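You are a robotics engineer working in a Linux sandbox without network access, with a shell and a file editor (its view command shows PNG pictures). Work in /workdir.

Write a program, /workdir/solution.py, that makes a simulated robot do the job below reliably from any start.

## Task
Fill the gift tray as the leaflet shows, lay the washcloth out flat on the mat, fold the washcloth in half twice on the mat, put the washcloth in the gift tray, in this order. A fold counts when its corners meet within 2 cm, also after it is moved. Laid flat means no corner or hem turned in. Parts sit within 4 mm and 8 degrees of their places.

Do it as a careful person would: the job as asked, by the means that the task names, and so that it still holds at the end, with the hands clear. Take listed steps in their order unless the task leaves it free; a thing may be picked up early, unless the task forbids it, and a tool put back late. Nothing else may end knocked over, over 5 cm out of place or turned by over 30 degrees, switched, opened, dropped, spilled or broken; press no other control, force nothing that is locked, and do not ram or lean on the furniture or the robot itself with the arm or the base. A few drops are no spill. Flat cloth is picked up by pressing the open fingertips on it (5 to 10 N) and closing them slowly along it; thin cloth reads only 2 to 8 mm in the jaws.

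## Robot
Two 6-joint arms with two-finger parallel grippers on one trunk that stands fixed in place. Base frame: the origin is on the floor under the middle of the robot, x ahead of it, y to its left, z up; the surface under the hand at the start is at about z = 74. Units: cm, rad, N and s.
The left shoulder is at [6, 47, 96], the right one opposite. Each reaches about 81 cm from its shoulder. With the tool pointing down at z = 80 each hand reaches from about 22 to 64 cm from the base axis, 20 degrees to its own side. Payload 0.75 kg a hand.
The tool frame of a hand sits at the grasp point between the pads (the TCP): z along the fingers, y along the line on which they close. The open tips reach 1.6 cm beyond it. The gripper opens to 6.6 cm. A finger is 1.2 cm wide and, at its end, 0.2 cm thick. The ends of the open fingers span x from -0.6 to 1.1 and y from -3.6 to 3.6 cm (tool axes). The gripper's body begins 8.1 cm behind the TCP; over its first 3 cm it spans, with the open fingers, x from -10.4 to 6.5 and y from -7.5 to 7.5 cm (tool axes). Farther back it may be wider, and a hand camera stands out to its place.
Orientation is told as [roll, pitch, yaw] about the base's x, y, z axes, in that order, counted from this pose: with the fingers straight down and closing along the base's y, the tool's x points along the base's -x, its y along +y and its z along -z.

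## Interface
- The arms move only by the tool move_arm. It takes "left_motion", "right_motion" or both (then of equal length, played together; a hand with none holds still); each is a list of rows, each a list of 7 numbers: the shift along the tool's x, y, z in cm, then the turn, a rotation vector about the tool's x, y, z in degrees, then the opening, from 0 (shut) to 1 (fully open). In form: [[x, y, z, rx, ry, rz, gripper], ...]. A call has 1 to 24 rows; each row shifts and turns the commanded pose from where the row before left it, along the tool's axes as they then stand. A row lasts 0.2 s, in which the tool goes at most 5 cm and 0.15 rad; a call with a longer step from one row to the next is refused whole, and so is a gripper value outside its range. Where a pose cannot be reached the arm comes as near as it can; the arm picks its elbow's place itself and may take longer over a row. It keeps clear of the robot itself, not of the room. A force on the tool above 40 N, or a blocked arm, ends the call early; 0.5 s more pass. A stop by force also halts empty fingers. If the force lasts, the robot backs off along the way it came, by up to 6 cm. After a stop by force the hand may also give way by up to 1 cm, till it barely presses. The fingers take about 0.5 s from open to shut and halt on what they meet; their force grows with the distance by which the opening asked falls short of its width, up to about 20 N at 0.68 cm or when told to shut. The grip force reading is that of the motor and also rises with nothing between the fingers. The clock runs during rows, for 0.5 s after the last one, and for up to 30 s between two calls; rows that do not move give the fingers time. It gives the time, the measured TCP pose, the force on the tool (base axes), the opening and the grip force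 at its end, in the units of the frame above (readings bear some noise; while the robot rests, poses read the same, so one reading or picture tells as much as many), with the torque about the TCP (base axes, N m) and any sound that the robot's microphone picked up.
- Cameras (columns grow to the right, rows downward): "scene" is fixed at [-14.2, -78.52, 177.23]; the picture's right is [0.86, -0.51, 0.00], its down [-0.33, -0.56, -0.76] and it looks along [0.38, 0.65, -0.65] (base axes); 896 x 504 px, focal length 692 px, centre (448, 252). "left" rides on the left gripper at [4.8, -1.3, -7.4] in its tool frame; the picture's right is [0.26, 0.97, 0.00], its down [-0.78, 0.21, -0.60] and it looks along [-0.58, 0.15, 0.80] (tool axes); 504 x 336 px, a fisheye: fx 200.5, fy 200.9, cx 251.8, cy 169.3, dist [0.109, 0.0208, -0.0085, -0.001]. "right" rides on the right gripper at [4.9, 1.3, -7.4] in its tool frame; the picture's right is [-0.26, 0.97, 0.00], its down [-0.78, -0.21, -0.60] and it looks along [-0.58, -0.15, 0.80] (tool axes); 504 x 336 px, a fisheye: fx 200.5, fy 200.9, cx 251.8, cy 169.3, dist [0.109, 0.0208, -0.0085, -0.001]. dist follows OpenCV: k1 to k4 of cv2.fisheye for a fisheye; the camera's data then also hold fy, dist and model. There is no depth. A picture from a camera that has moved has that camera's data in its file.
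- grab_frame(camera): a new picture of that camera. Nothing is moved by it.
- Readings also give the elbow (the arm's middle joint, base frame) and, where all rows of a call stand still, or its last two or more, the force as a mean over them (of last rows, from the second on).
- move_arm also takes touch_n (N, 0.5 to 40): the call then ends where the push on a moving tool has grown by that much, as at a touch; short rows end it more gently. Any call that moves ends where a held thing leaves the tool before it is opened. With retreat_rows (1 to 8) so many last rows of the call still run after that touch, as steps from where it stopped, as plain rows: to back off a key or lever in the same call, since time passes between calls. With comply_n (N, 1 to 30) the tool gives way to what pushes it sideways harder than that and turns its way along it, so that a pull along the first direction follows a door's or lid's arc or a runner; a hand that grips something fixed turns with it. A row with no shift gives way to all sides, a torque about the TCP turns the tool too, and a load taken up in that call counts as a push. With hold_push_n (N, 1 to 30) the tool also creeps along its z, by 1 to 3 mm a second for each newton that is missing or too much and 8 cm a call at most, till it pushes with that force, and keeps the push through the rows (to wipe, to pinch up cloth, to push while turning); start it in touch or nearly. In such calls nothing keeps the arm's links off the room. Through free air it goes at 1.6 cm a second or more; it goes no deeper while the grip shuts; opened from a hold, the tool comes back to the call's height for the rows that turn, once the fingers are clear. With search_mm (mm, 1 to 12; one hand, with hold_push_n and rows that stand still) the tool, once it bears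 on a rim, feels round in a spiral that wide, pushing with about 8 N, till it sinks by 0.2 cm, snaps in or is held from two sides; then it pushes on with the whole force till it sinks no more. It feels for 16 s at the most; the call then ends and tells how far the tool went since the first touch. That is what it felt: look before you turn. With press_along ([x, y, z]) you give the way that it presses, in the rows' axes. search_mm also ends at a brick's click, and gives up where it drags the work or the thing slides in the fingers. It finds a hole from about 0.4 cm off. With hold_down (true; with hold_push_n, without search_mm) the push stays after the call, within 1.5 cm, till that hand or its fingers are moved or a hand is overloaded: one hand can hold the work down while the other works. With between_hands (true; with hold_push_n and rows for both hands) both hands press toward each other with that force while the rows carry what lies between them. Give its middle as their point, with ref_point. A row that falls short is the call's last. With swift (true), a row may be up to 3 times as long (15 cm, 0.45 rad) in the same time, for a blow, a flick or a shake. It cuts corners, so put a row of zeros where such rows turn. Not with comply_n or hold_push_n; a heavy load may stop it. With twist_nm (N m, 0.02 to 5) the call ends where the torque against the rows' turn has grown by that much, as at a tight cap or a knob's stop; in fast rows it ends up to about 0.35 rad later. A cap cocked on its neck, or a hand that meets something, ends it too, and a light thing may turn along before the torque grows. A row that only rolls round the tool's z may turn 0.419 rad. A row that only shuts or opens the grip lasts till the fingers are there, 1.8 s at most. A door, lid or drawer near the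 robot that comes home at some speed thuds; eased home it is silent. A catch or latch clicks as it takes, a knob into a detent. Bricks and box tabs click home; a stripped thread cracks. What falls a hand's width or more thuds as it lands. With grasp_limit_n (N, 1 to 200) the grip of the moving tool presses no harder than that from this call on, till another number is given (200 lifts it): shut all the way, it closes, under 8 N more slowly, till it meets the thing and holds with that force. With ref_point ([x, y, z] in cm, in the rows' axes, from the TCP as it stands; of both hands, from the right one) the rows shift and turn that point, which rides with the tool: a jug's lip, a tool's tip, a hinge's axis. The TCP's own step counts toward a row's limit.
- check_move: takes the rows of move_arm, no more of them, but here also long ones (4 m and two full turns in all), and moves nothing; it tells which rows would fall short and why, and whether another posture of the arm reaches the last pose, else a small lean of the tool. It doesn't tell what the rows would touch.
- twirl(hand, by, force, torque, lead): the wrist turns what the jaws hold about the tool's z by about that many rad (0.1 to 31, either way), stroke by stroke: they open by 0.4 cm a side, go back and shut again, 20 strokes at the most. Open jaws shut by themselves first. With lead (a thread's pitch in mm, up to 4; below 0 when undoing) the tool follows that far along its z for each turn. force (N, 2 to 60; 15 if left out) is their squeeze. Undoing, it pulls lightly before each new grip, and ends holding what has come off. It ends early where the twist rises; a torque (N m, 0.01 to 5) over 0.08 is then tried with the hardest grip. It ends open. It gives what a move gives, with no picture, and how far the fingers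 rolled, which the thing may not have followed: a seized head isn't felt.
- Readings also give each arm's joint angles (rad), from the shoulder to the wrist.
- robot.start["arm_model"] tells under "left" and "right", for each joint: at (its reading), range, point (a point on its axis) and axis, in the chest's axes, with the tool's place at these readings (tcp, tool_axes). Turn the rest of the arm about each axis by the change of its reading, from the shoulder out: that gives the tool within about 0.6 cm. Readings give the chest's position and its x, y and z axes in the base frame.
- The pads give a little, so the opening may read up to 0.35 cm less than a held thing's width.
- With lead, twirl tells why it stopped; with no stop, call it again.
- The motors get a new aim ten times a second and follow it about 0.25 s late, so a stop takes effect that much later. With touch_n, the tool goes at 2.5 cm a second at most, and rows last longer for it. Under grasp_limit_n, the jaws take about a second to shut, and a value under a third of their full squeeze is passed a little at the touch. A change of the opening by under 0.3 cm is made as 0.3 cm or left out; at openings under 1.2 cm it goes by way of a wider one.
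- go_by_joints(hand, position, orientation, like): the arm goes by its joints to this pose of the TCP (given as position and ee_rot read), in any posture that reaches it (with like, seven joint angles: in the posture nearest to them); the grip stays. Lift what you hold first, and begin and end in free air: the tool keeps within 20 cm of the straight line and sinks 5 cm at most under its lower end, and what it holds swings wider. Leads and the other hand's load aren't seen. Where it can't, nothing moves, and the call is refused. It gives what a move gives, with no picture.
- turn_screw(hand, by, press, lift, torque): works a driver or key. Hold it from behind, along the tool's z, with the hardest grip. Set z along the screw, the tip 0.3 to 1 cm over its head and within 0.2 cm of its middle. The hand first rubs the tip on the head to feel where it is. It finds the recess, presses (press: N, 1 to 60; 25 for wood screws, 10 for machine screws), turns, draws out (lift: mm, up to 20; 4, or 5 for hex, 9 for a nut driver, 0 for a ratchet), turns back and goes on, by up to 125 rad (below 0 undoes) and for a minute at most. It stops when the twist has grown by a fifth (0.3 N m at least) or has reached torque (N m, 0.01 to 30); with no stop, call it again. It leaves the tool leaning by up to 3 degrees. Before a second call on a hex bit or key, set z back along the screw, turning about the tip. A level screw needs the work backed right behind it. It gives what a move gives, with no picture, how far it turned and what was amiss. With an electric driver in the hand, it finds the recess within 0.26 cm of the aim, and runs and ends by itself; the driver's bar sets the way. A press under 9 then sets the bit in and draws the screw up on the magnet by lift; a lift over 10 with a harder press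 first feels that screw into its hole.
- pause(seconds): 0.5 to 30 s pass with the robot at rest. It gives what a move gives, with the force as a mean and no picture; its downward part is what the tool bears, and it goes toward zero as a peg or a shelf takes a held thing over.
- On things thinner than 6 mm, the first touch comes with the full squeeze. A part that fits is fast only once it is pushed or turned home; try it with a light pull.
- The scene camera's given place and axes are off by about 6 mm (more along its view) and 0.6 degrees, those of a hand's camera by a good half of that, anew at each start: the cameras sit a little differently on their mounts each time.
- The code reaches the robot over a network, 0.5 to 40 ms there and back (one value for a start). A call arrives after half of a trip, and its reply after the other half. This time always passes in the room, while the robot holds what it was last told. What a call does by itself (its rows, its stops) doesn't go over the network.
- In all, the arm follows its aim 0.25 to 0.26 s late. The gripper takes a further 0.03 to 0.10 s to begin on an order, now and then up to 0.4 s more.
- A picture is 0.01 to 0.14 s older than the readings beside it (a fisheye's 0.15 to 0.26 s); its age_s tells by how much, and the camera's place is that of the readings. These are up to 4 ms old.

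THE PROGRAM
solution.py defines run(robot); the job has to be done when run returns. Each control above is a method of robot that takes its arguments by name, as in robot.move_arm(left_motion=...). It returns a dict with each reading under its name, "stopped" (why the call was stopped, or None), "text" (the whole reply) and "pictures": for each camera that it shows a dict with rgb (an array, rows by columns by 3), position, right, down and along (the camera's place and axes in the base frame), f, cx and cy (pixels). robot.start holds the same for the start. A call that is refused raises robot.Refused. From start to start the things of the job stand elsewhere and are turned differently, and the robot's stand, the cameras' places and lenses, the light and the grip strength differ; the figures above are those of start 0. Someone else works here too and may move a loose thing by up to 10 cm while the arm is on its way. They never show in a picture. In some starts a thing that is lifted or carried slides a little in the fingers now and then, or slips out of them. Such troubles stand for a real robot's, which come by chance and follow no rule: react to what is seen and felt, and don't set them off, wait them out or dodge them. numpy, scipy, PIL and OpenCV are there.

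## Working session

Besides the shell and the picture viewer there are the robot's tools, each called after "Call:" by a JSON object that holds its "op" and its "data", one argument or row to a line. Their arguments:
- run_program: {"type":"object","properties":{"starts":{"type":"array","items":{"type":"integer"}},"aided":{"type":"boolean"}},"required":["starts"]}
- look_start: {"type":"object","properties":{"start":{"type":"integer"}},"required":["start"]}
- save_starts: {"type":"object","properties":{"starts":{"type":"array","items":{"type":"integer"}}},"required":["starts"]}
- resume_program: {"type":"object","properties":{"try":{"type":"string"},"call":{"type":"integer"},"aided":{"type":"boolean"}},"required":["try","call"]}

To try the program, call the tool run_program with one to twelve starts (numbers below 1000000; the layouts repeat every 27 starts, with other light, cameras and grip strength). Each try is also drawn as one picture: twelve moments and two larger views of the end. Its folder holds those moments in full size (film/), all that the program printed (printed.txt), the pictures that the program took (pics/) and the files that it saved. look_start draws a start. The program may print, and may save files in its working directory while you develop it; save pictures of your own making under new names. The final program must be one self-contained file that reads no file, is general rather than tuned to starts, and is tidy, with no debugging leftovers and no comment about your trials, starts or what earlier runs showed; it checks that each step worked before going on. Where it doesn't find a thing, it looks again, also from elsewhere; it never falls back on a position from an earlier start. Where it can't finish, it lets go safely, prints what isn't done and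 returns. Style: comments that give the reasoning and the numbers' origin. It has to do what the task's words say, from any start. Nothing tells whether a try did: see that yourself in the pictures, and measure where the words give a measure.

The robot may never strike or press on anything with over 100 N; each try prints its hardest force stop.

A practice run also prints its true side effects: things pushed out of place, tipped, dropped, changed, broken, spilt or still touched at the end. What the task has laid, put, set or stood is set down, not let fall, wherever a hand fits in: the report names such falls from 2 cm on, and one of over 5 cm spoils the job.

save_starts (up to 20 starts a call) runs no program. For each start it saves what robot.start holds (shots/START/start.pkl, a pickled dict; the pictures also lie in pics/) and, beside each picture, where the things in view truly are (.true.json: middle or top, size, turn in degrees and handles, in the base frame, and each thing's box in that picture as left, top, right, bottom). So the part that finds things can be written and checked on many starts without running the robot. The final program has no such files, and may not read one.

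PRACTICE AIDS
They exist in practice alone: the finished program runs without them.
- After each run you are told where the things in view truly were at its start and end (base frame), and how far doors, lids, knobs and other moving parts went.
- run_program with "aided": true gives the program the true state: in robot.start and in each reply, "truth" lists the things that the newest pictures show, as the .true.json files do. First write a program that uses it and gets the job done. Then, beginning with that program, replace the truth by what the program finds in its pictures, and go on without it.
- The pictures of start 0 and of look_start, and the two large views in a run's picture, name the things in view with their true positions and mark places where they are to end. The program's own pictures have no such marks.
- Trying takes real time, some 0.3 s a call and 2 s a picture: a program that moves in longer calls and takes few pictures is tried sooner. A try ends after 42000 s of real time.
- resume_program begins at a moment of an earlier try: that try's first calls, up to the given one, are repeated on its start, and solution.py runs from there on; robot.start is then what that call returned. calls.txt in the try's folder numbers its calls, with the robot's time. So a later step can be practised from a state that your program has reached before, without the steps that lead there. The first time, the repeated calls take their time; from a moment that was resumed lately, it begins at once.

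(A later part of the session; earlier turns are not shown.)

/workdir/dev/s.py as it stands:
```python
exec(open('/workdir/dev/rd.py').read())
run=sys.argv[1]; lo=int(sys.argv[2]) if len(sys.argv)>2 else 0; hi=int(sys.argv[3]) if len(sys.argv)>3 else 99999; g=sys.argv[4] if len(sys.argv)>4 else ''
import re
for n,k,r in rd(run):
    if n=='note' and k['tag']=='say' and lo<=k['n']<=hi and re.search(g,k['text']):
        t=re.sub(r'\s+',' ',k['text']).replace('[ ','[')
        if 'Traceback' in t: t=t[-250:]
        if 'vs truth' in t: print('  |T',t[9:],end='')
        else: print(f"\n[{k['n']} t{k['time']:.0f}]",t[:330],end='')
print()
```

```bash
cd /workdir; cat src/f_tray.py; cat src/d_things.py
```

```text
# ---------------------------------------------------------------------------
# Filling the tray
# ---------------------------------------------------------------------------

GIFTS = (SOAP, CANDLE, BOTTLE, BALM)
CLOTH_PLACE = np.array([0.0, -3.3, TRAY_FLOOR])   # the middle of the tray's free part


class Packer(Bench):
    """Steps 1 to 5 of the leaflet."""

    def take_stock(self, views):
        """Finds all the rigid things, and the room that the cloth takes."""
        views = self.survey() + views
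        low, high = self.area()
        tray, rest, card = (self.things[shape] for shape in (TRAY, REST, CARD))
        for shape in (TRAY, INSERT) + GIFTS:
            if not self.spot(self.things[shape], views, (low, high)):
                # From afar a bright picture may wash a gift out against the tray's floor.
                self.find(self.things[shape], apply(tray.pose, [(0, -5, 0), (0, 5, 0)]) if shape in GIFTS else ())
        # The tray looks the same from both ends, but the gifts leave the insert's bay free.
        if np.mean([apply(inv(tray.pose), self.things[shape].middle)[1] for shape in GIFTS]) > 0:
            places = {shape: self.things[shape].pose for shape in GIFTS}
            tray.settle(tray.pose @ upright(0, 0, 0, 180), None)
            for shape, place in places.items():
                self.things[shape].settle(place, self.things[shape].carrier)
        for shape in GIFTS:
            self.face(self.things[shape], yaw_of(tray.pose))
        # The rest is of the tray's wood, so it is sought beside the tray.
        if not self.spot(rest, views, ((low[0], tray.points[:, 1].max() + 2), high)):
            self.find(rest)
        # The card stands 0.8 cm above the rest's foot, with its print (its -y) to the front.
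        self.face(rest, -90)
        card.settle(rest.pose @ pose((0, 0, 0.8)), rest)
        self.cloth_points = cloth_hull(views, (low, high))

    @staticmethod
    def face(thing, yaw):
        """Of the turns of a standing thing that look alike, takes the nearest to a yaw."""
        if thing.pose[2, 2] > 0.9:
            change = yaw - yaw_of(thing.pose)
            turn = change - (wrap(change, thing.shape.period) if thing.shape.period else 0)
            thing.settle(thing.pose @ upright(0, 0, 0, turn), thing.carrier)

    def tray_shift(self):
        """The least shift that takes the tray off the mat, leaves a hand room between the mat
        and the gifts, and brings all that is to be done in the tray within easy reach, but
        takes it no nearer to the leaflet behind the mat."""
        tray, arm = self.things[TRAY].pose, self.right
        outline = apply(tray, TRAY.edges(None)[::3, :3])
        work = apply(tray, [(-8.3, 10.2, 0), (8.3, 10.2, 0), (-5, -8, 0), (5, -8, 0)])

        def depth_behind_mat(points):
            return points[np.abs(points[:, 1] - self.mat[1, 3]) < 36, 0].max(initial=0)

        def off_mat(points):
            return np.abs(apply(inv(self.mat), points)[:, :2]).max(1).min() - MAT_HALF

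        def cost(shift):
            reach = norm((work + shift - arm.shoulder)[:, :2])
            faults = [2.5 - off_mat(outline + shift), 9 - off_mat(work[:2] + shift),
                      28 - reach.min(), reach.max() - 55, 27 - (work + shift)[:, 0].min(),
                      depth_behind_mat(outline + shift) - max(56, depth_behind_mat(outline)),
                      *np.minimum(self.area()[0], outline.min(0)[:2]) - (outline + shift).min(0)[:2]]
            return norm(shift) + 10 * np.maximum(faults, 0).sum()

        return min(level_grid((-14, -28), (12, 8), 1.0, 0.0).reshape(-1, 3), key=cost)

    def clear_mat(self):
        """Draws the tray aside by its wall, if it is in the way or out of reach."""
        tray, arm = self.things[TRAY], self.right
        shift = self.tray_shift()
        say("tray shift", shift)
        if norm(shift) < 1.5:
            return
        shift = shift + unit(shift)   # the arm trails, and the tray may turn a little
        points, way = self.obstacles(tray), tray.pose[:3, :3].T @ unit(shift)
        choices = []
        for *point, dx, dy, _ in polyline(rectangle(0, 0, 20.6, 27.0, TRAY_RIM - 1.2), 0.5):
            beside_stop = abs(point[1] - 6.9) < 2
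            if beside_stop or min(10.3 - abs(point[0]), 13.5 - abs(point[1]), key=lambda gap: gap < 0.1) < 2:
                continue
            for flip in (90, 270):
                grip = Grip(np.array(point), bearing((dx, dy)) + flip, 0.6, 2.6)
                M = tray.pose @ grip.tool
                # Drawn along a line through its middle, the tray does not turn.
                cost = abs(np.cross(point, way)[2]) + 3 * (point @ way < 0) + abs(wrap(yaw_of(M) - 180)) / 200
                choices.append((cost, len(choices), grip, M))
        for _, _, grip, M in sorted(choices):
            if arm.can(M, backed(M, 4), shifted(M, shift)) and not self.clashes(M, hand_solids(grip.opening, 0.3), points):
                break
        else:
            raise Trouble("the tray cannot be drawn off the mat")
        self.drag(arm, tray, grip, shift)
        if norm(self.tray_shift()) > 2.5:
            raise Lost("the tray is not yet clear of the mat")

    def drag(self, arm, thing, grip, shift, limit=200):
        """Draws a thing, with what it stands in, over the table."""
        target = self.close_on(arm, thing, grip, limit)
        self.move(arm, shifted(target, shift), speed=6, free=False)
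        base = thing.carrier or thing
        base.settle(shifted(base.pose, (arm.tool - target)[:3, 3] * (1, 1, 0)), None)
        self.let_go(arm, thing, thing.carrier)
        self.find(base)

    def shoving(self, thing, place, way, gap):
        """The pose in which both fingertips are about to push a block across its length:
        in the insert's widest pocket, or else behind it. They lean so that the hand stays on
        the side away from the robot's plate."""
        wall = (*POCKETS[SOAP], 0) if thing.shape is INSERT else (0, 0, 0)
        wall = apply(place, wall) + way * (1.15 if thing.shape is INSERT else -thing.shape.size[1] / 2)
        outward = way * np.sign(way[0])
        point = wall - way * (0.65 + gap) + UP * (thing.shape.size[2] - 0.9)
        return self.left.hand(point, bearing(outward), 20, bearing(-outward), TIPS)

    def shove(self, thing, goal):
        arm = self.left
        way = thing.pose[:3, 1] * np.sign(thing.pose[:3, 1] @ (goal - thing.pose)[:3, 3])
        self.travel(arm, raised(self.shoving(thing, thing.pose, way, 0.5), 4), 3.6)
        if not self.refit(thing, self.look(arm)):
            raise Lost(f"the {thing.name} is no longer where it was")
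        way = thing.pose[:3, 1] * np.sign(thing.pose[:3, 1] @ way)
        start, end = self.shoving(thing, thing.pose, way, 0.5), shifted(thing.pose, (goal - thing.pose)[:3, 3] @ way * way)
        self.move(arm, raised(start, 1.6), speed=8)
        self.creep(arm, raised(start, 1.4), TIPS, 0.15, 2)
        # Fingers that land on the block's top draw it along by friction.
        self.move(arm, start, speed=2, free=False, touch_n=9)
        self.move(arm, raised(self.shoving(thing, end, way, -0.4), min(0.5, arm.tool[2, 3] - start[2, 3])), speed=5, free=False)
        self.move(arm, shifted(arm.tool, -0.4 * way), shifted(arm.tool, 5 * UP - 0.4 * way), speed=10)
        thing.settle(end, None)
        self.find(thing)

    def free_at(self, thing, place, margin):
        """Whether a thing would stand there wholly on the table, with so much room round it."""
        points = np.vstack([self.obstacles(thing, *self.riders(thing)), self.cloth_points])
        own = apply(place, thing.shape.points[::7])
        return own[:, 0].min() > self.area()[0][0] and cdist(own[:, :2], points[:, :2]).min() > margin

    def meeting_place(self, arm, thing, stance, next_grip):
        """A free place between the arms where one of them can set a thing down in a
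        stance, so that both this grip and the next are easy; None if there is none."""
        def stretch(spot):
            return max(norm(spot - side.shoulder[:2]) for side in self.arms) + 8 / (spot[0] - 26)

        found = []
        for x, y in sorted(itertools.product(range(30, 47, 4), range(-16, 9, 4)), key=stretch):
            for turn in (0, 30, -30, 60, -60, 90, -90, 120, -120, 150, -150, 180):
                place = upright(x, y, self.floor((x, y, 0)), yaw_of(thing.pose) + turn) @ stance
                first = self.free_at(thing, place, 3.5) and self.best_grip(arm, thing, thing.pose, place)
                second = first and next_grip(place)
                if second:
                    found.append((first.cost + second.cost + abs(turn) / 300, len(found), place))
                    if found[-1][0] < 0.8:
                        return place
            if len(found) > 5:
                break
        return min(found)[2] if found else None

    def carry(self, arm, thing, goal):
        if thing.carrier is not arm:
            self.take(arm, thing, goal)
        self.set_down(arm, thing, goal)

    def within_reach(self, thing, place, outward):
        """Moves a place away from the robot till the left hand could grip a thing
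        there from above, and a little more, since a pushed thing falls short."""
        grip = Grip(UP * GRIPS[thing.shape][0][0], 90, 0, 0).tool
        for step in np.arange(0, 12, 0.5):
            M = shifted(place, outward * (step - 0.8))
            if any(self.left.can(M @ upright(0, 0, 0, turn) @ grip) for turn in (0, 180)):
                break
        return shifted(place, outward * step)

    def off_plate(self, thing):
        """Gets the insert or the rest out from beside the plate, where no hand can close on it."""
        arm, outward = self.left, thing.pose[:3, 1] * np.sign(thing.pose[0, 1])
        place = self.within_reach(thing, shifted(thing.pose, outward * 1.5), outward)
        if thing.shape is REST:
            # There is no room for the fingers behind it, but its card can be held. The grip is
            # gentle and low, or the rest would tip, and by the faces as soon as they are in reach.
            card, shift = self.things[CARD], (place - thing.pose)[:3, 3]
            options = [Grip(UP * 2.7, closing + flip, width, opening, tilt) for _, closing, width, opening in GRIPS[CARD]
                       for tilt in (0, 15, -15, 25, -25) for flip in (0, 180)]
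            for grip in options:
                M = card.pose @ grip.tool
                if arm.can(shifted(M, -0.7 * outward), backed(M, 7), shifted(M, shift)):
                    return self.drag(arm, card, grip, shift, 8)
            raise Trouble("the card rest cannot be reached")
        grip = self.best_grip(arm, thing, place)
        in_the_way = self.clashes(self.shoving(thing, place, outward, 0), hand_solids(3.6, 1.5), self.obstacles(thing))
        if in_the_way or not (self.free_at(thing, place, 1.5) and grip and grip.cost < 2.5):
            self.persist(self.things[REST], lambda: self.bring(CARD))
        if not self.best_grip(arm, thing, thing.pose):
            self.shove(thing, place)

    def stand_up(self, thing):
        """Stands a fallen gift up. The hand has to lean by 45 degrees before and after,
        so a gift that lies among other things is first laid down in the open."""
        def erect(place):
            middle = apply(place, thing.shape.middle)
            turn = rot(unit(np.cross(place[:3, 2], UP)) * np.arccos(place[2, 2]))
            return pose((*middle[:2], self.floor(middle)), turn @ place[:3, :3])

        def next_grip(place):
            return self.best_grip(self.right, thing, place, erect(place))

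        if thing.carrier is not None or not next_grip(thing.pose):
            stance = max(thing.shape.stances, key=lambda M: abs(M[2, :3] @ thing.pose[2, :3]))
            if stance[2, :3] @ thing.pose[2, :3] < 0:   # it lies on the opposite side
                stance = stance @ upright(0, 0, 0, 180)
            arms = [arm for arm in (self.right, self.left) if self.best_grip(arm, thing, thing.pose)]
            place = self.meeting_place(arms[0], thing, stance, next_grip) if arms else None
            if place is None:
                raise Lost(f"the fallen {thing.name} cannot be gripped")
            self.carry(arms[0], thing, place)
            self.find(thing)
        self.carry(self.right, thing, erect(thing.pose))
        self.find(thing)

    def bring(self, shape):
        """Passes a part on till the right hand can take it straight to its seat.
        The card cannot stand alone, so it comes in its rest."""
        thing, goal = self.things[shape], self.things[TRAY].pose @ BAY
        goal = goal if shape is INSERT else goal @ SEATS[shape]
        load = thing.carrier if thing.carrier is self.things[REST] else thing
        if shape in GIFTS and lean_of(thing.pose) > 60 and thing.carrier not in self.arms:
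            self.stand_up(thing)

        def last_grip(place):
            return self.best_grip(self.right, thing, place @ inv(load.pose) @ thing.pose, goal)

        grip = thing.carrier is self.right or last_grip(load.pose)
        if grip is True or grip and grip.cost < 3.5:
            return
        if load.shape is REST and self.rest_home is None:
            self.rest_home = load.pose
        for _ in range(3 if load.shape in (INSERT, REST) and load.carrier is None else 0):
            if load.pose[0, 3] < 33 and not any(self.best_grip(arm, load, load.pose) for arm in self.arms):
                self.off_plate(load)
        for arm in [load.carrier] if load.carrier in self.arms else self.arms:
            place = self.best_grip(arm, load, load.pose) and self.meeting_place(arm, load, np.eye(4), last_grip)
            if place is not None:
                return self.carry(arm, load, place)
        raise Lost(f"the {thing.name} cannot be brought within reach")

    def seated(self, shape, views):
        """Whether pictures show a part level, down in its seat and within 3 mm of its middle.
        The insert may have drawn the tray along; there is no other place within 1.2 cm
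        where it could lie on the tray's floor."""
        thing, host = self.things[shape], self.things[TRAY if shape is INSERT else INSERT]
        seat = host.pose @ SEATS[shape]
        M, share, _ = max((fit_shape(shape, seat, views, self.known(thing), reach, (0.5, 0.5, 0.3, 0.03, 0.03, 0.1))
                           for reach in (5.0, 12.0)), key=lambda fit: fit[1])
        miss = to_six(inv(seat) @ M)
        say("seated", shape.name, miss * [1, 1, 1, 57, 57, 57], round(share, 2))
        return (share > LEAST_SHARE.get(shape, 0.4) and norm(miss[:2]) < (1.2 if shape is INSERT else 0.3)
                and abs(miss[2]) < 0.45 and norm(miss[3:]) < np.radians(6))

    def pack(self, shape):
        """Takes a part with the right hand and puts it into its seat."""
        arm, thing, tray = self.right, self.things[shape], self.things[TRAY]
        host = tray if shape is INSERT else self.things[INSERT]
        for gift in (self.things[gift] for gift in GIFTS if shape is INSERT):
            # A gift that was knocked over may lie in the insert's bay.
            if lean_of(gift.pose) > 60 and gift.carrier is tray and apply(inv(tray.pose), gift.points)[:, 1].max() > 6.5:
                self.persist(gift, lambda: self.stand_up(gift))
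        self.bring(shape)
        if thing.carrier is not arm:
            if shape is INSERT:
                self.find(tray)   # once it is held, the insert hides most of the tray
            self.origin = thing.pose
            self.take(arm, thing, host.pose @ SEATS[shape])
        depth, tries = (TRAY_RIM - TRAY_FLOOR, 1) if shape is INSERT else (POCKET_DEPTH, 8 if shape is CARD else 4)
        if not self.fit_in(arm, thing, host, SEATS[shape], depth, tries):
            if shape is not CARD:   # the card cannot stand by itself
                self.set_down(arm, thing, self.origin)
            raise Lost(f"the {thing.name} would not go into the {host.name}")
        # From above, a leaning part looks much like an upright one, so it is seen from the side too.
        views = [self.look(arm)]
        for side in (-8, 8):
            aside = arm.leaning(shifted(arm.tool, side * host.pose[:3, 1] + 2 * UP))
            if len(views) < 2 and arm.can(aside):
                self.travel(arm, aside)
                views.append(self.look(arm))
        for again in (False, True):
            if again:
                views = self.views_of(arm, thing.middle, 22)
            if host is not tray and views:
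                self.refit(host, views[0])
            thing.seated = bool(views) and self.seated(shape, views)
            if thing.seated:
                self.refit(self.things[INSERT], views[0])
                return
        raise Lost(f"the {thing.name} is not in its seat")

    def return_rest(self):
        """Puts the rest back where it stood; the last bit toward the plate it is pushed."""
        rest, home = self.things[REST], self.rest_home
        if home is not None and norm((rest.pose - home)[:2, 3]) > 6.5:
            outward = home[:3, 1] * np.sign(home[0, 1])
            self.carry(self.left, rest, self.within_reach(rest, home, outward))
        if home is not None and norm((rest.pose - home)[:2, 3]) > 2.5:
            self.shove(rest, home)

    def fill_tray(self):
        things = self.things
        self.rest_home = self.origin = None
        self.persist(things[TRAY], self.clear_mat)
        for shape in (INSERT, CARD) + GIFTS:
            self.persist(things[shape], lambda: self.pack(shape))
        self.persist(things[REST], self.return_rest)


# ---------------------------------------------------------------------------
# Finding things: their colours give a rough pose, their edges the exact one
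# ---------------------------------------------------------------------------

class Thing:
    """A shape and its pose, which rides with its carrier: a thing, a hand or None."""

    def __init__(self, shape):
        self.shape, self.name = shape, shape.name
        self.carrier = self.offset = self.held_width = None
        self.seated = False

    def settle(self, M, carrier):
        self.carrier, self.offset = carrier, M if carrier is None else inv(carrier.pose) @ M

    def rides_on(self, carrier):
        return self.carrier is carrier or (isinstance(self.carrier, Thing) and self.carrier.rides_on(carrier))

    @property
    def pose(self):
        return self.offset if self.carrier is None else self.carrier.pose @ self.offset

    @property
    def middle(self):
        return apply(self.pose, self.shape.middle)

    @property
    def points(self):
        return apply(self.pose, self.shape.points)


def lean_of(M):
    """Degrees between a pose's z and the vertical."""
    return np.degrees(np.arccos(min(1.0, abs(M[2, 2]))))


def level_grid(low, high, step, z):
    xs, ys = (np.arange(a, b + step / 2, step) for a, b in zip(low, high))
    return np.stack([*np.meshgrid(xs, ys, indexing="ij"), np.full((len(xs), len(ys)), z)], -1)


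def votes(view, colour):
    """For a colour 1, for the bare ground -1, and less against for what may hide it."""
    ground = view.mask("table") | view.mask("mat")
    return np.select([view.mask(colour), ground, view.clear], [1.0, -1.0, -0.4], 0.0)


def candidates(shape, views, area):
    """The likeliest places in an area: spots of the thing's colour and size."""
    found = []
    # From straight above, the lip balm shows nothing but its cap.
    for part in shape.parts if shape is BALM else shape.parts[:1]:
        grid = level_grid(*area, 0.5, TABLE + part.points[:, 2].mean())
        seen = sum(view.at(view.clear, grid) for view in views)
        plan = sum(view.at(view.mask(part.colour), grid) for view in views) / (seen + 0.5)
        sigma = np.sqrt(shape.size[0] * shape.size[1]) / 3 / 0.5
        blurred = [cv2.GaussianBlur(plan, (0, 0), k * sigma, borderType=cv2.BORDER_CONSTANT) for k in (1, 2.5)]
        score = blurred[0] - blurred[1]
        peaks = (score == cv2.dilate(score, disc(6))) & (score > max(0.01, 0.4 * score.max()))
        found += list(grid[peaks][np.argsort(-score[peaks])[:3]])
    return found


def match(shape, stance, views, centre, radius, yaws, floor):
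    """Slides the thing's silhouettes, with a border that counts against, over the
    views' votes. Returns the best agreement (1 at most) and its pose."""
    step = np.clip(shape.size.max() / 40, 0.15, 0.3)
    level = floor + apply(stance, shape.middle)[2]
    half = int((norm(shape.size[:2]) / 2 + shape.size[2] + 1) / step)
    slack = int(radius / step)
    grid = level_grid(centre[:2] - (half + slack) * step, centre[:2] + (half + slack) * step, step, level)
    colours = {part.colour for part in shape.parts} - {None}
    plans = {(view, colour): view.at(votes(view, colour), grid) for view in views for colour in colours}
    best = (-np.inf, None)
    for yaw in yaws:
        M = upright(*centre[:2], floor, yaw) @ stance
        agreement = weight = 0.0
        for (view, colour), plan in plans.items():
            own, other = np.zeros((2, 2 * half + 1, 2 * half + 1), np.uint8)
            for part in shape.parts:
                rays = apply(M, part.corners) - view.eye
                cast = view.eye + rays * ((level - view.eye[2]) / np.minimum(rays[:, 2:], -1.0))
                cells = np.int32(16 * ((cast[:, :2] - centre[:2]) / step + half)[:, ::-1])
                cv2.fillConvexPoly(own if part.colour == colour else other, cv2.convexHull(cells), 1, shift=4)
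            template = (2 * np.float32(own) - cv2.dilate(own, disc(4))) * (1 - other)
            agreement = agreement + cv2.matchTemplate(plan, template, cv2.TM_CCORR)
            weight = weight + cv2.matchTemplate(np.float32(plan != 0), np.abs(template), cv2.TM_CCORR)
        # Half a silhouette is added, so that a glimpse cannot score high.
        score = agreement / (weight + 0.5 * np.abs(template).sum() + 1)
        cell = np.unravel_index(score.argmax(), score.shape)
        if score[cell] > best[0]:
            best = (score[cell], shifted(M, np.r_[(np.array(cell) - slack) * step, 0]))
    return best


def visible_edges(shape, M, view, others):
    """The edges that no part of the thing itself, or of another, hides from a view."""
    edges = shape.edges(apply(inv(M), view.eye))
    points = apply(M, edges[:, :3])
    shown = view.at(view.clear, points) > 0.5
    for other, place in [(shape, M)] + [(thing.shape, thing.pose) for thing in others]:
        eye = apply(inv(place), view.eye)
        rays = apply(inv(place), points) - eye
        for part in other.parts:
            # Its own parts are shrunk, or they would hide their edges; others grow by their error.
            margin = -0.03 if other is shape else 0.08
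            shown &= entry(eye, rays, part.solid + [0, 0, 0, margin]) > 1
    return edges[shown]


# How far a pose may be from the guess (cm and rad): resting on a support, in level
# axes, and held in the jaws, in the tool's axes, where it can slide and swivel.
RESTING = (1.0, 1.0, 0.2, 0.01, 0.01, 0.1)
HELD = (0.5, 0.1, 0.5, 0.015, 0.1, 0.02)
ASKEW = (0.7, 0.7, 0.4, 0.1, 0.1, 0.05)   # with one side on the rim of its seat
PROPPED = (1.0, 1.0, 1.0, 0.15, 0.15, 0.1)   # anyhow on other things


def fit_shape(shape, guess, views, others, reach=5.0, spread=RESTING, axes=None):
    """Fits a shape to the edges in views, from up to `reach` pixels away. Returns
    its pose, the share of its edge points that agree and their number."""
    frame = pose(apply(guess, shape.middle)) if axes is None else axes
    in_frame, change = inv(frame) @ guess, np.eye(4)
    for reach in np.geomspace(reach, 1.5, 4):
        M, sightings, total = frame @ change @ in_frame, [], 0
        for view in views:
            edges = visible_edges(shape, M, view, others)
            points, pixels, normals = find_edges(view, M, edges, view.smooth, reach, least=7.0)
            sightings.append((view, frame, apply(in_frame, points), pixels, normals))
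            total += len(edges)
        change, miss, _ = fit_edges(sightings, change, np.eye(4), spread, reach / 3)
    agreeing = (np.abs(miss) < 0.8).sum()
    return frame @ change @ in_frame, agreeing / (total + 10), agreeing


def facing(view, point, within=60.0):
    return norm(point - view.eye) < within and view.at(view.lens, np.array([point]))[0] > 0.5


def nearest_views(views, point):
    return sorted((view for view in views if facing(view, point)), key=lambda view: norm(view.eye - point))[:4]


def askew_fits(shape, seat, views, others):
    """Scored poses of a part that hangs in its seat, with one side on the rim."""
    fits = []
    for way, rise in itertools.product(range(0, 360, 90 if shape.period else 60), (0.45, 0.8)):
        half = min(np.abs(heading(way)) @ shape.size, shape.size[:2].max()) / 2
        guess = seat @ pose(UP * (POCKET_DEPTH - rise), rot(heading(way + 90) * min(0.45, rise / half)))
        M, share, _ = fit_shape(shape, guess, views, others, 9.0, ASKEW)
        agreement, _ = match(shape, pose(R=M[:3, :3]), views, M[:3, 3], 0.3, [0], M[2, 3])
        fits.append((agreement + share - 0.1, M))   # in doubt, a part stands straight
    return fits


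def propped_fits(shape, rough, views, others):
    """Scored poses of a thing that has fallen onto others, and lies higher and aslant."""
    fits, middle = [], pose(apply(rough, shape.middle))
    slants = [np.zeros(3)] + [0.2 * heading(yaw_of(rough) + turn) for turn in range(0, 360, 90)]
    for lift, slant in itertools.product((1.0, 3.0, 5.0), slants):
        stance = middle @ pose(UP * lift, rot(slant)) @ inv(middle) @ rough
        _, M = match(shape, pose(R=stance[:3, :3]), views, stance[:3, 3], 3.0, [0], stance[2, 3])
        M, share, _ = fit_shape(shape, M, views, others, 9.0, PROPPED)
        agreement, _ = match(shape, pose(R=M[:3, :3]), views, M[:3, 3], 0.3, [0], M[2, 3])
        fits.append((agreement + share - 0.07, M))
    return fits


def search(shape, views, others, area, floors=(TABLE + 0.25,), last=None, seat=None, fallen=False):
    """The pose of a shape somewhere in an area (lowest and highest x, y), or None. Its
    last known pose, if it stood upright, is always among those tried, and so is its seat."""
    hits, fits = [], []
    if seat is not None and nearest_views(views, seat[:3, 3]):
        fits = askew_fits(shape, seat, nearest_views(views, seat[:3, 3]), others)
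    if last is not None and lean_of(last) < 10 and nearest_views(views, last[:3, 3]):
        level = upright(*last[:2, 3], min(floors, key=lambda floor: abs(floor - last[2, 3])), yaw_of(last))
        hits.append((1.0, level, np.eye(4), shape.period, nearest_views(views, last[:3, 3])))
    for centre in candidates(shape, views, area):
        near = nearest_views(views, centre)
        for stance, floor in itertools.product(shape.stances if near else [], floors):
            turns = 180 if shape.period else 360 * (abs(stance[2, 2]) < 0.9)
            agreement, M = match(shape, stance, near, centre, 2 + shape.size.max() / 4, range(0, max(turns, 1), 15), floor)
            hits.append((agreement, M @ inv(stance), stance, turns, near))
            if shape is TRAY:   # nearly square, so a quarter turn may score better by chance
                hits.append((agreement, M @ upright(0, 0, 0, 90), stance, turns, near))
    for _, base, stance, turns, near in sorted(hits, key=lambda hit: -hit[0])[:5]:
        yaws = yaw_of(base) + (np.arange(-9, 10, 1.5) if turns else np.zeros(1))
        agreement, rough = match(shape, stance, near, base[:3, 3], 1.5, yaws, base[2, 3])
        # A silhouette may be the same after half a turn; inner edges tell which is right.
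        for turn in range(0, max(shape.period, 1), 180) if agreement > 0.15 else []:
            M, share, _ = fit_shape(shape, rough @ upright(0, 0, 0, turn), near, others)
            fits.append((agreement + share, M))
    # True poses score 0.3 to 0.65 by colour and 0.6 to 0.95 by edges.
    score, M = max(fits, key=lambda fit: fit[0], default=(0, None))
    if fallen and M is not None and score < 1.3:
        for turn in range(0, max(shape.period, 1), 180):
            fits += propped_fits(shape, M @ upright(0, 0, 0, turn), nearest_views(views, M[:3, 3]), others)
        score, M = max(fits, key=lambda fit: fit[0])
    search.last = (score, 0)
    return M if score > 0.8 else None
```

```bash
cd /workdir; cat dev/tt.py | head -30; ls runs | tail -12; python3 dev/s.py 027_start360 0 400 'sweep|way|refit insert|LOST|width|take' | cut -c1-200 | head -90
```

```text
exec(open('/workdir/dev/rd.py').read())
# true pose of a part in its host per call: tt.py RUN part host lo hi
run,part,host,lo,hi=sys.argv[1:6]; C=calls(rd(run)); tr={}
nm={s.name.split()[-1]:TN[s.name] for s in SHAPES}
for i,(n,k,r) in enumerate(C):
    tr={**tr,**tdict(r.get('truth'))}
    if int(lo)<=i+1<=int(hi) and n=='move_arm':
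        a,b=tr[nm[part]],tr[nm[host]]; e=apply(inv(upright(*b['centre'],b['yaw'])),a['centre'])
        print(i+1,e.round(2),'yaw',round(wrap(a['yaw']-b['yaw']),1),'tilt',a.get('tilt'),'| host',b['centre'],b['yaw'],b.get('tilt'),'F',r['right_contact_force'],'w',r['right_gripper_width'],'z',r['right_position'][2])
026_start343
026_start348
026_start349
027_start352
027_start360
027_start361
027_start364
027_start367
027_start370
027_start373
027_start376
027_start377

[49 t59] take tray [-0. 0.1 0.13] [0.7 -0.1 1. ]
[50 t60] width 0.55 28.0
[62 t79] refit insert [0.51 0.12 0.01 0.02 0.09 -0.52] 0.14 48
[62 t79] LOST the insert is no longer where it was
[72 t90] refit insert [-0.02 0.01 -0.06 -0.01 0.14 -0.12] 0.89 307
[75 t93] take insert [-0.08 -0.06 0.01] [-0.1 0.7 1. ]
[76 t94] width 5.74 28.2
[80 t98] refit insert held [-0.02 -0.06 0. -0.3 0.49 0.02] 0.82 254
[94 t118] refit insert [0.09 -0.08 0.09 -0.13 0.05 -0.06] 0.89 311
[96 t120] take insert [-0. 0.08 0.41] [0.4 0.7 1.1]
[97 t122] width 5.74 28.4
[101 t129] refit insert held [0.05 -0.02 -0.04 -0.08 -1.03 -0.01] 0.83 262
[103 t132] way [1. 1. 0.]
[104 t134] sweep [-0.28 -0.28 -0.01] [-0.28 -0.37 0.1 -4.44 3.03 0.09] [0.4 0.3 2. ]
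[105 t135] sweep [-0.28 0.5 -0.15] [-0.38 -0. -0.03 -4.71 3.18 0.17] [0.6 1.8 2.6]
[106 t136] sweep [-0.28 0.9 -0.28] [-0.38 0.43 -0.21 -4.28 3.19 0.54] [1.7 2.5 1.9]
[107 t137] sweep [-0.28 1.1 -0.54] [-0.36 0.4 -0.47 -4.72 3.39 0.53] [1.1 1.9 2.4]
[108 t139] sweep [0.5 0.5 -0.7] [0.35 0.6 -0.78 0.27 3.43 -0.06] [3.4 -2.9 -2.5]
[109 t140] sweep [0.75 0.75 -1.07] [0.49 0.49 -0.9 -0.17 3.69 -0.02] [1.4 0.4 6.8]
[110 t142] sweep [0.49 0.49 -1.2 ] [0.3 0.53 -0.92 0.11 0.39 0.05] [-4. 2.6 3.2]
[111 t143] sweep [0.3 0.53 -2.3 ] [0.02 0.56 -1.38 -0.01 0.21 0.06] [-9.7 5.9 21.1]
[114 t146] refit insert held [-0.02 -0. 0.49 -0.2 5.53 0.16] 0.81 252
[118 t154] refit insert held [0.01 -0.01 0.03 0.02 -0.01 0.05] 0.82 255
[121 t157] LOST the insert would not go into the tray
[137 t181] refit insert [0.06 -0.07 0.03 -0.16 0.16 -0.13] 0.9 314
[141 t185] take insert [0.26 0.36 -0.93] [-1.9 -3.1 10.4]
[142 t186] LOST the right hand missed the insert
[158 t210] refit insert [0.04 -0.04 -0.01 -0.08 0.04 -0.13] 0.89 309
[162 t214] take insert [0.03 0.15 -0.03] [1.3 0.2 1.1]
[163 t215] width 5.74 28.2
[167 t222] refit insert held [0.03 -0.01 -0.06 0.03 -0.76 0.27] 0.83 267
[171 t227] way [1. 1. 0.]
[172 t228] sweep [-0.28 -0.28 -0.01] [-0.25 -0.4 0.19 -4.68 2.8 -0.19] [-1.2 1. 1.3]
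[173 t230] sweep [-0.28 0.5 -0.06] [-0.33 0.03 0.04 -4.56 3.31 0. ] [2.5 0.6 0. ]
[174 t231] sweep [-0.28 0.9 -0.21] [-0.38 0.31 -0.03 -4.67 3.4 0.41] [0.8 3.1 1. ]
[175 t232] sweep [-0.28 1.1 -0.54] [-0.43 0.52 -0.25 -4.42 3.51 0.8 ] [0.8 3.3 2.8]
[176 t234] sweep [0.5 0.62 -0.5 ] [0.32 0.65 -0.3 0.29 3.57 -0.04] [2. -2.1 -2.6]
[177 t236] sweep [0.75 0.87 -1.07] [0.5 0.64 -0.74 0.09 3.68 0.04] [0.8 0.3 3.4]
[178 t237] sweep [1. 1.12 -1.37] [0.47 0.71 -0.89 0.07 3.96 -0.07] [2. 0.2 7.5]
[179 t238] sweep [0.47 0.71 -1.19] [0.61 0.72 -0.93 -0.26 0.57 -0.14] [-5.7 2.8 8.4]
[180 t239] sweep [0.61 0.72 -2.3 ] [0.49 0.74 -1.31 0.28 0.49 0.07] [-7.3 3. 22. ]
[183 t242] refit insert held [-0.17 -0.01 0.38 -0.23 5.79 -0.2 ] 0.84 269
[187 t250] refit insert held [0. -0.01 0.03 -0.01 -0. 0.07] 0.79 250
[190 t253] LOST the insert would not go into the tray
[206 t277] refit insert [0.04 -0.06 -0.03 -0.1 0.07 -0.07] 0.88 308
[210 t280] take insert [0.12 0.03 -0.09] [-0.7 0.7 2.2]
[211 t282] width 5.74 28.3
[215 t289] refit insert held [0.01 -0.01 -0.02 0.19 -0.51 -0.04] 0.85 272
[219 t293] way [1. 1. 0.]
[220 t294] sweep [-0.28 -0.28 -0.01] [-0.49 -0.3 0.24 -4.59 3.52 -0.38] [-2. 1.1 0.7]
[221 t296] sweep [-0.28 0.5 -0.01] [-0.41 0.06 0.12 -4.61 3.35 -0.28] [0.1 2.6 -0.3]
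[222 t297] sweep [-0.28 0.9 -0.13] [-0.29 0.65 0.08 -4.3 3.05 0.37] [0.5 3.5 -0.6]
[223 t298] sweep [-0.28 1.1 -0.54] [-0.61 0.68 -0.24 -4.59 3.6 0.42] [-1.4 3. 2.5]
[224 t300] sweep [0.5 0.78 -0.49] [0.25 0.87 -0.33 0.27 3.68 -0.07] [3.1 -1.7 -2.1]
[225 t302] sweep [0.75 1.03 -1.07] [0.44 0.81 -0.83 0. 3.77 0.13] [1.6 0.3 1.7]
[226 t303] sweep [0.44 0.81 -1.13] [0.59 0.81 -0.94 -0.16 0.28 -0.06] [-6.1 4.3 8.6]
[227 t304] sweep [0.59 0.81 -2.3 ] [0.15 0.9 -1.38 0.03 0.81 -0.18] [-7.7 5.9 17.9]
[230 t307] refit insert held [-0.06 -0.01 0.45 -0.31 5.11 0.15] 0.84 267
[234 t315] refit insert held [0.01 -0.01 0.03 -0.11 0.03 0.1 ] 0.81 258
[237 t318] LOST the insert would not go into the tray
```

```bash
cd /workdir; python3 dev/tt.py 027_start360 insert tray 100 116 | cut -c1-220; python3 dev/tt.py 027_start360 insert tray 170 182 | cut -c1-220;  python3 dev/tt.py 027_start360 insert tray 218 229 | cut -c1-220; sed -n 1,97p src/c_shapes.py
```

```text
102 [-0.16  9.98  4.3 ] yaw 0.0 tilt 5 | host [44.5, -54.2, 75.2] 151.0 0 F [1.0, 0.4, -0.9] w 5.74 z 81.36
103 [-0.07 10.02  3.7 ] yaw 0.0 tilt 5 | host [44.5, -54.2, 75.2] 151.0 0 F [1.2, -0.3, 0.1] w 5.74 z 80.7
104 [-0.16  9.98  2.8 ] yaw 0.0 tilt 5 | host [44.5, -54.2, 75.2] 151.0 0 F [0.4, 0.3, 2.0] w 5.74 z 79.76
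105 [-0.17 10.42  2.6 ] yaw 0.0 tilt 5 | host [44.5, -54.2, 75.2] 151.0 0 F [0.6, 1.8, 2.6] w 5.74 z 79.63
106 [-0.35 10.33  2.4 ] yaw 0.0 tilt 5 | host [44.2, -54.5, 75.2] 151.0 0 F [1.7, 2.5, 1.9] w 5.74 z 79.46
107 [-0.4  10.41  2.2 ] yaw 0.0 tilt 6 | host [44.2, -54.5, 75.2] 151.0 0 F [1.1, 1.9, 2.4] w 5.74 z 79.2
108 [0.03 9.95 1.9 ] yaw 1.0 tilt 6 | host [43.8, -54.8, 75.2] 150.0 0 F [3.4, -2.9, -2.5] w 5.74 z 78.89
109 [ 0.12 10.    1.8 ] yaw 1.0 tilt 6 | host [43.8, -54.7, 75.2] 150.0 0 F [1.4, 0.4, 6.8] w 5.74 z 78.77
110 [-0.24 10.02  1.8 ] yaw 1.0 tilt 6 | host [43.8, -54.7, 75.2] 150.0 0 F [-4.0, 2.6, 3.2] w 5.74 z 78.71
111 [-0.24 10.02  1.8 ] yaw 1.0 tilt 6 | host [43.8, -54.7, 75.2] 150.0 0 F [-9.7, 5.9, 21.1] w 5.77 z 78.24
112 [-0.38 10.06  6.  ] yaw 1.0 tilt 6 | host [43.8, -54.7, 75.2] 150.0 0 F [0.2, -0.2, -3.1] w 5.77 z 82.5
115 [ 38.42 -40.75   5.9 ] yaw -47.0 tilt 0 | host [43.8, -54.7, 75.2] 150.0 0 F [-0.2, 0.3, -1.3] w 5.77 z 82.49
116 [ 38.14 -40.45   1.5 ] yaw -47.0 tilt 0 | host [43.8, -54.7, 75.2] 150.0 0 F [0.6, 0.3, -1.2] w 5.77 z 78.1
170 [-0.06  9.9   3.8 ] yaw 0.0 tilt 6 | host [43.8, -54.7, 75.2] 150.0 0 F [-0.8, 0.9, -0.6] w 5.74 z 81.21
171 [-0.11  9.98  3.8 ] yaw 0.0 tilt 6 | host [43.8, -54.7, 75.2] 150.0 0 F [-0.6, 0.8, -0.3] w 5.74 z 81.17
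172 [-0.11  9.98  2.8 ] yaw 0.0 tilt 5 | host [43.8, -54.7, 75.2] 150.0 0 F [-1.2, 1.0, 1.3] w 5.74 z 80.25
173 [-0.22 10.38  2.7 ] yaw 0.0 tilt 5 | host [43.8, -54.7, 75.2] 150.0 0 F [2.5, 0.6, 0.0] w 5.74 z 80.1
174 [-0.17 10.42  2.6 ] yaw -1.0 tilt 5 | host [43.6, -54.9, 75.2] 151.0 0 F [0.8, 3.1, 1.0] w 5.74 z 80.03
175 [-0.17 10.42  2.4 ] yaw 0.0 tilt 6 | host [43.5, -55.1, 75.2] 151.0 0 F [0.8, 3.3, 2.8] w 5.74 z 79.82
176 [ 0.12 10.    2.3 ] yaw 0.0 tilt 4 | host [43.1, -55.3, 75.2] 150.0 0 F [2.0, -2.1, -2.6] w 5.74 z 79.77
177 [ 0.12 10.    1.9 ] yaw 0.0 tilt 5 | host [43.0, -55.2, 75.2] 150.0 0 F [0.8, 0.3, 3.4] w 5.74 z 79.33
178 [ 0.15 10.13  1.8 ] yaw 0.0 tilt 6 | host [43.0, -55.2, 75.2] 150.0 0 F [2.0, 0.2, 7.5] w 5.74 z 79.18
179 [ 0.15 10.13  1.8 ] yaw 0.0 tilt 6 | host [43.0, -55.2, 75.2] 150.0 0 F [-5.7, 2.8, 8.4] w 5.74 z 79.1
180 [ 0.15 10.13  1.8 ] yaw 0.0 tilt 6 | host [43.0, -55.2, 75.2] 150.0 0 F [-7.3, 3.0, 22.0] w 5.77 z 78.72
181 [ 0.11 10.1   5.8 ] yaw 1.0 tilt 6 | host [42.9, -55.1, 75.2] 149.0 0 F [-0.4, 0.0, -3.2] w 5.74 z 82.87
218 [-0.02 10.14  3.6 ] yaw 0.0 tilt 5 | host [42.9, -55.1, 75.2] 149.0 0 F [-1.6, 1.2, -0.9] w 5.74 z 81.1
219 [-0.02 10.14  3.6 ] yaw 0.0 tilt 5 | host [42.9, -55.1, 75.2] 149.0 0 F [-2.4, 1.7, -1.7] w 5.74 z 81.13
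220 [-0.42 10.02  2.8 ] yaw 0.0 tilt 5 | host [42.9, -55.1, 75.2] 149.0 0 F [-2.0, 1.1, 0.7] w 5.74 z 80.38
221 [-0.32 10.43  2.8 ] yaw 0.0 tilt 5 | host [42.9, -55.1, 75.2] 149.0 0 F [0.1, 2.6, -0.3] w 5.74 z 80.26
222 [-0.22 10.38  2.7 ] yaw 0.0 tilt 5 | host [42.5, -55.6, 75.2] 150.0 0 F [0.5, 3.5, -0.6] w 5.74 z 80.22
223 [-0.44 10.37  2.4 ] yaw 0.0 tilt 6 | host [42.5, -55.6, 75.2] 150.0 0 F [-1.4, 3.0, 2.5] w 5.74 z 79.9
224 [ 0.11 10.1   2.3 ] yaw 0.0 tilt 4 | host [42.3, -55.9, 75.2] 149.0 0 F [3.1, -1.7, -2.1] w 5.74 z 79.82
225 [ 0.17 10.02  1.8 ] yaw 0.0 tilt 5 | host [42.1, -55.8, 75.2] 149.0 0 F [1.6, 0.3, 1.7] w 5.74 z 79.32
226 [ 0.17 10.02  1.8 ] yaw 0.0 tilt 6 | host [42.1, -55.8, 75.2] 149.0 0 F [-6.1, 4.3, 8.6] w 5.74 z 79.17
227 [-0.11 10.08  1.8 ] yaw 0.0 tilt 6 | host [42.1, -55.8, 75.2] 149.0 0 F [-7.7, 5.9, 17.9] w 5.77 z 78.74
228 [ 0.15 10.24  5.9 ] yaw 0.0 tilt 6 | host [42.1, -55.8, 75.2] 149.0 0 F [-0.6, -0.7, -3.2] w 5.74 z 82.92


# ---------------------------------------------------------------------------
# The things' shapes, measured in close pictures. Each has its origin in the
# middle of its foot, x along its length.
# ---------------------------------------------------------------------------

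def ring(x, y, radius, z, count=32):
    """Points of a circle, each with its tangent."""
    angles = np.arange(count) * 2 * np.pi / count
    cos, sin, zero = np.cos(angles), np.sin(angles), np.zeros(count)
    return np.c_[x + radius * cos, y + radius * sin, zero + z, -sin, cos, zero]


def lattice(low, high, spacing=0.6):
    axes = [np.linspace(a, b, int((b - a) / spacing) + 2) for a, b in zip(low, high)]
    return np.stack(np.meshgrid(*axes), -1).reshape(-1, 3)


def box_solid(low, high):
    return np.r_[np.c_[np.eye(3), high], np.c_[-np.eye(3), -np.array(low)]]


class Block:
    """A box-shaped part: its solid, points that fill it, its corners and edges."""

    def __init__(self, colour, length, width, height, x=0.0, y=0.0):
        foot, top = (rectangle(x, y, length, width, z) for z in (0.0, height))
        self.colour, self.corners = colour, np.r_[foot, top]
        self.solid, self.points = box_solid(foot[0], top[2]), lattice(foot[0], top[2])
        self.lines = np.vstack([polyline(foot), polyline(top)] + [polyline(pair, closed=False) for pair in zip(foot, top)])

    def edges(self, eye):
        return self.lines


class Drum:
    """A round part; the edges of its sides depend on where it is seen from."""

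    def __init__(self, colour, diameter, low, high):
        self.colour, self.radius, self.ends = colour, diameter / 2, (low, high)
        self.rims = np.vstack([ring(0, 0, self.radius, z) for z in self.ends])
        self.corners = self.rims[:, :3]
        sides = np.c_[ring(0, 0, 1, 0, 16)[:, :3], np.full(16, 0.98 * self.radius)]
        self.solid = np.r_[sides, [[0, 0, 1, high], [0, 0, -1, -low]]]
        self.points = np.vstack([ring(0, 0, radius, z, 16)[:, :3] for z in np.linspace(low, high, 8)
                                 for radius in (self.radius, self.radius / 2)])

    def edges(self, eye):
        half = np.degrees(np.arccos(min(1.0, self.radius / (norm(eye[:2]) + 1e-9))))
        feet = [self.radius * heading(bearing(eye) + turn) for turn in (half, -half)]
        return np.vstack([self.rims] + [polyline([foot + UP * z for z in self.ends], 0.2, False) for foot in feet])


class Shape:
    """`parts` are convex; `lines` are edges beyond (or, with own_edges off, in place
    of) theirs. `period` is the turn after which it looks the same, 0 if round."""

    def __init__(self, name, parts, period, lines=(), own_edges=True, topples=False):
        self.name, self.parts, self.period = name, parts, period
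        self.lines, self.own_edges = list(lines), own_edges
        self.points = np.vstack([part.points for part in parts])
        self.low, self.high = self.points.min(0), self.points.max(0)
        self.size, self.middle = self.high - self.low, (self.low + self.high) / 2
        # The ways in which it can rest, each with its middle over the origin.
        turns = [(0, 0, 0)] + [(0, 90, 0)] * topples + [(90, 0, 0)] * (topples and period > 0)
        self.stances = []
        for turn in turns:
            R = rot(np.radians(turn))
            self.stances.append(pose(UP * (np.abs(R) @ self.size)[2] / 2 - R @ self.middle, R))

    def edges(self, eye):
        return np.vstack([part.edges(eye) for part in self.parts if self.own_edges] + self.lines)


TRAY_FLOOR, TRAY_RIM, INSERT_TOP, POCKET_DEPTH = 0.5, 2.4, 3.0, 1.6
TRAY = Shape("tray", [Block("any wood", 21.2, 27.6, TRAY_FLOOR)]
             + [Block("any wood", 0.6, 27.6, TRAY_RIM, x=x) for x in (-10.3, 10.3)]
             + [Block("any wood", 21.2, 0.6, TRAY_RIM, y=y) for y in (-13.5, 13.5)]
             + [Block("any wood", 0.6, 0.6, TRAY_RIM, x, 6.9) for x in (-9.7, 9.7)], 180, own_edges=False,
             lines=[polyline(rectangle(0, 0, *size), 0.4)
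                    for size in ((21.2, 27.6, 0), (21.2, 27.6, TRAY_RIM), (20.0, 26.4, TRAY_RIM))])
CANDLE = Shape("candle", [Drum("purple", 4.2, 0, 5.0)], 0, topples=True)
BOTTLE = Shape("bottle", [Drum("pink", 3.2, 0, 5.5), Drum(None, 2.4, 6.0, 7.2)], 0, topples=True)
BALM = Shape("lip balm", [Drum("blue", 1.6, 0, 4.6), Drum("white", 1.7, 4.6, 6.4)], 0, topples=True)
SOAP = Shape("soap", [Block("yellow", 6.0, 2.2, 4.8)], 180, topples=True)
CARD = Shape("card", [Block("white", 6.0, 0.25, 7.0)], 180)
REST = Shape("card rest", [Block("wood", 7.4, 3.2, 2.6)], 180)
# Where the leaflet puts the parts: the insert behind the tray's two stops with
# its slot toward the end wall, and the gifts in the pockets of the insert.
BAY = pose((0, 10.2, TRAY_FLOOR))
POCKETS = {CARD: (-1.07, 1.65), SOAP: (-1.07, -1.0), CANDLE: (-7.16, 0.0), BOTTLE: (4.58, 0.0), BALM: (8.25, 0.0)}
INSERT = Shape("insert", [Block("walnut", 19.8, 5.8, INSERT_TOP)], 360, lines=[
    polyline(rectangle(*POCKETS[CARD], 6.15, 0.35, INSERT_TOP)),
    polyline(rectangle(*POCKETS[SOAP], 6.15, 2.35, INSERT_TOP)),
    *(ring(*POCKETS[shape], radius, INSERT_TOP) for shape, radius in ((CANDLE, 2.175), (BOTTLE, 1.68), (BALM, 0.93)))])
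SEATS = {shape: pose((*place, INSERT_TOP - POCKET_DEPTH)) for shape, place in POCKETS.items()} | {INSERT: BAY}
```

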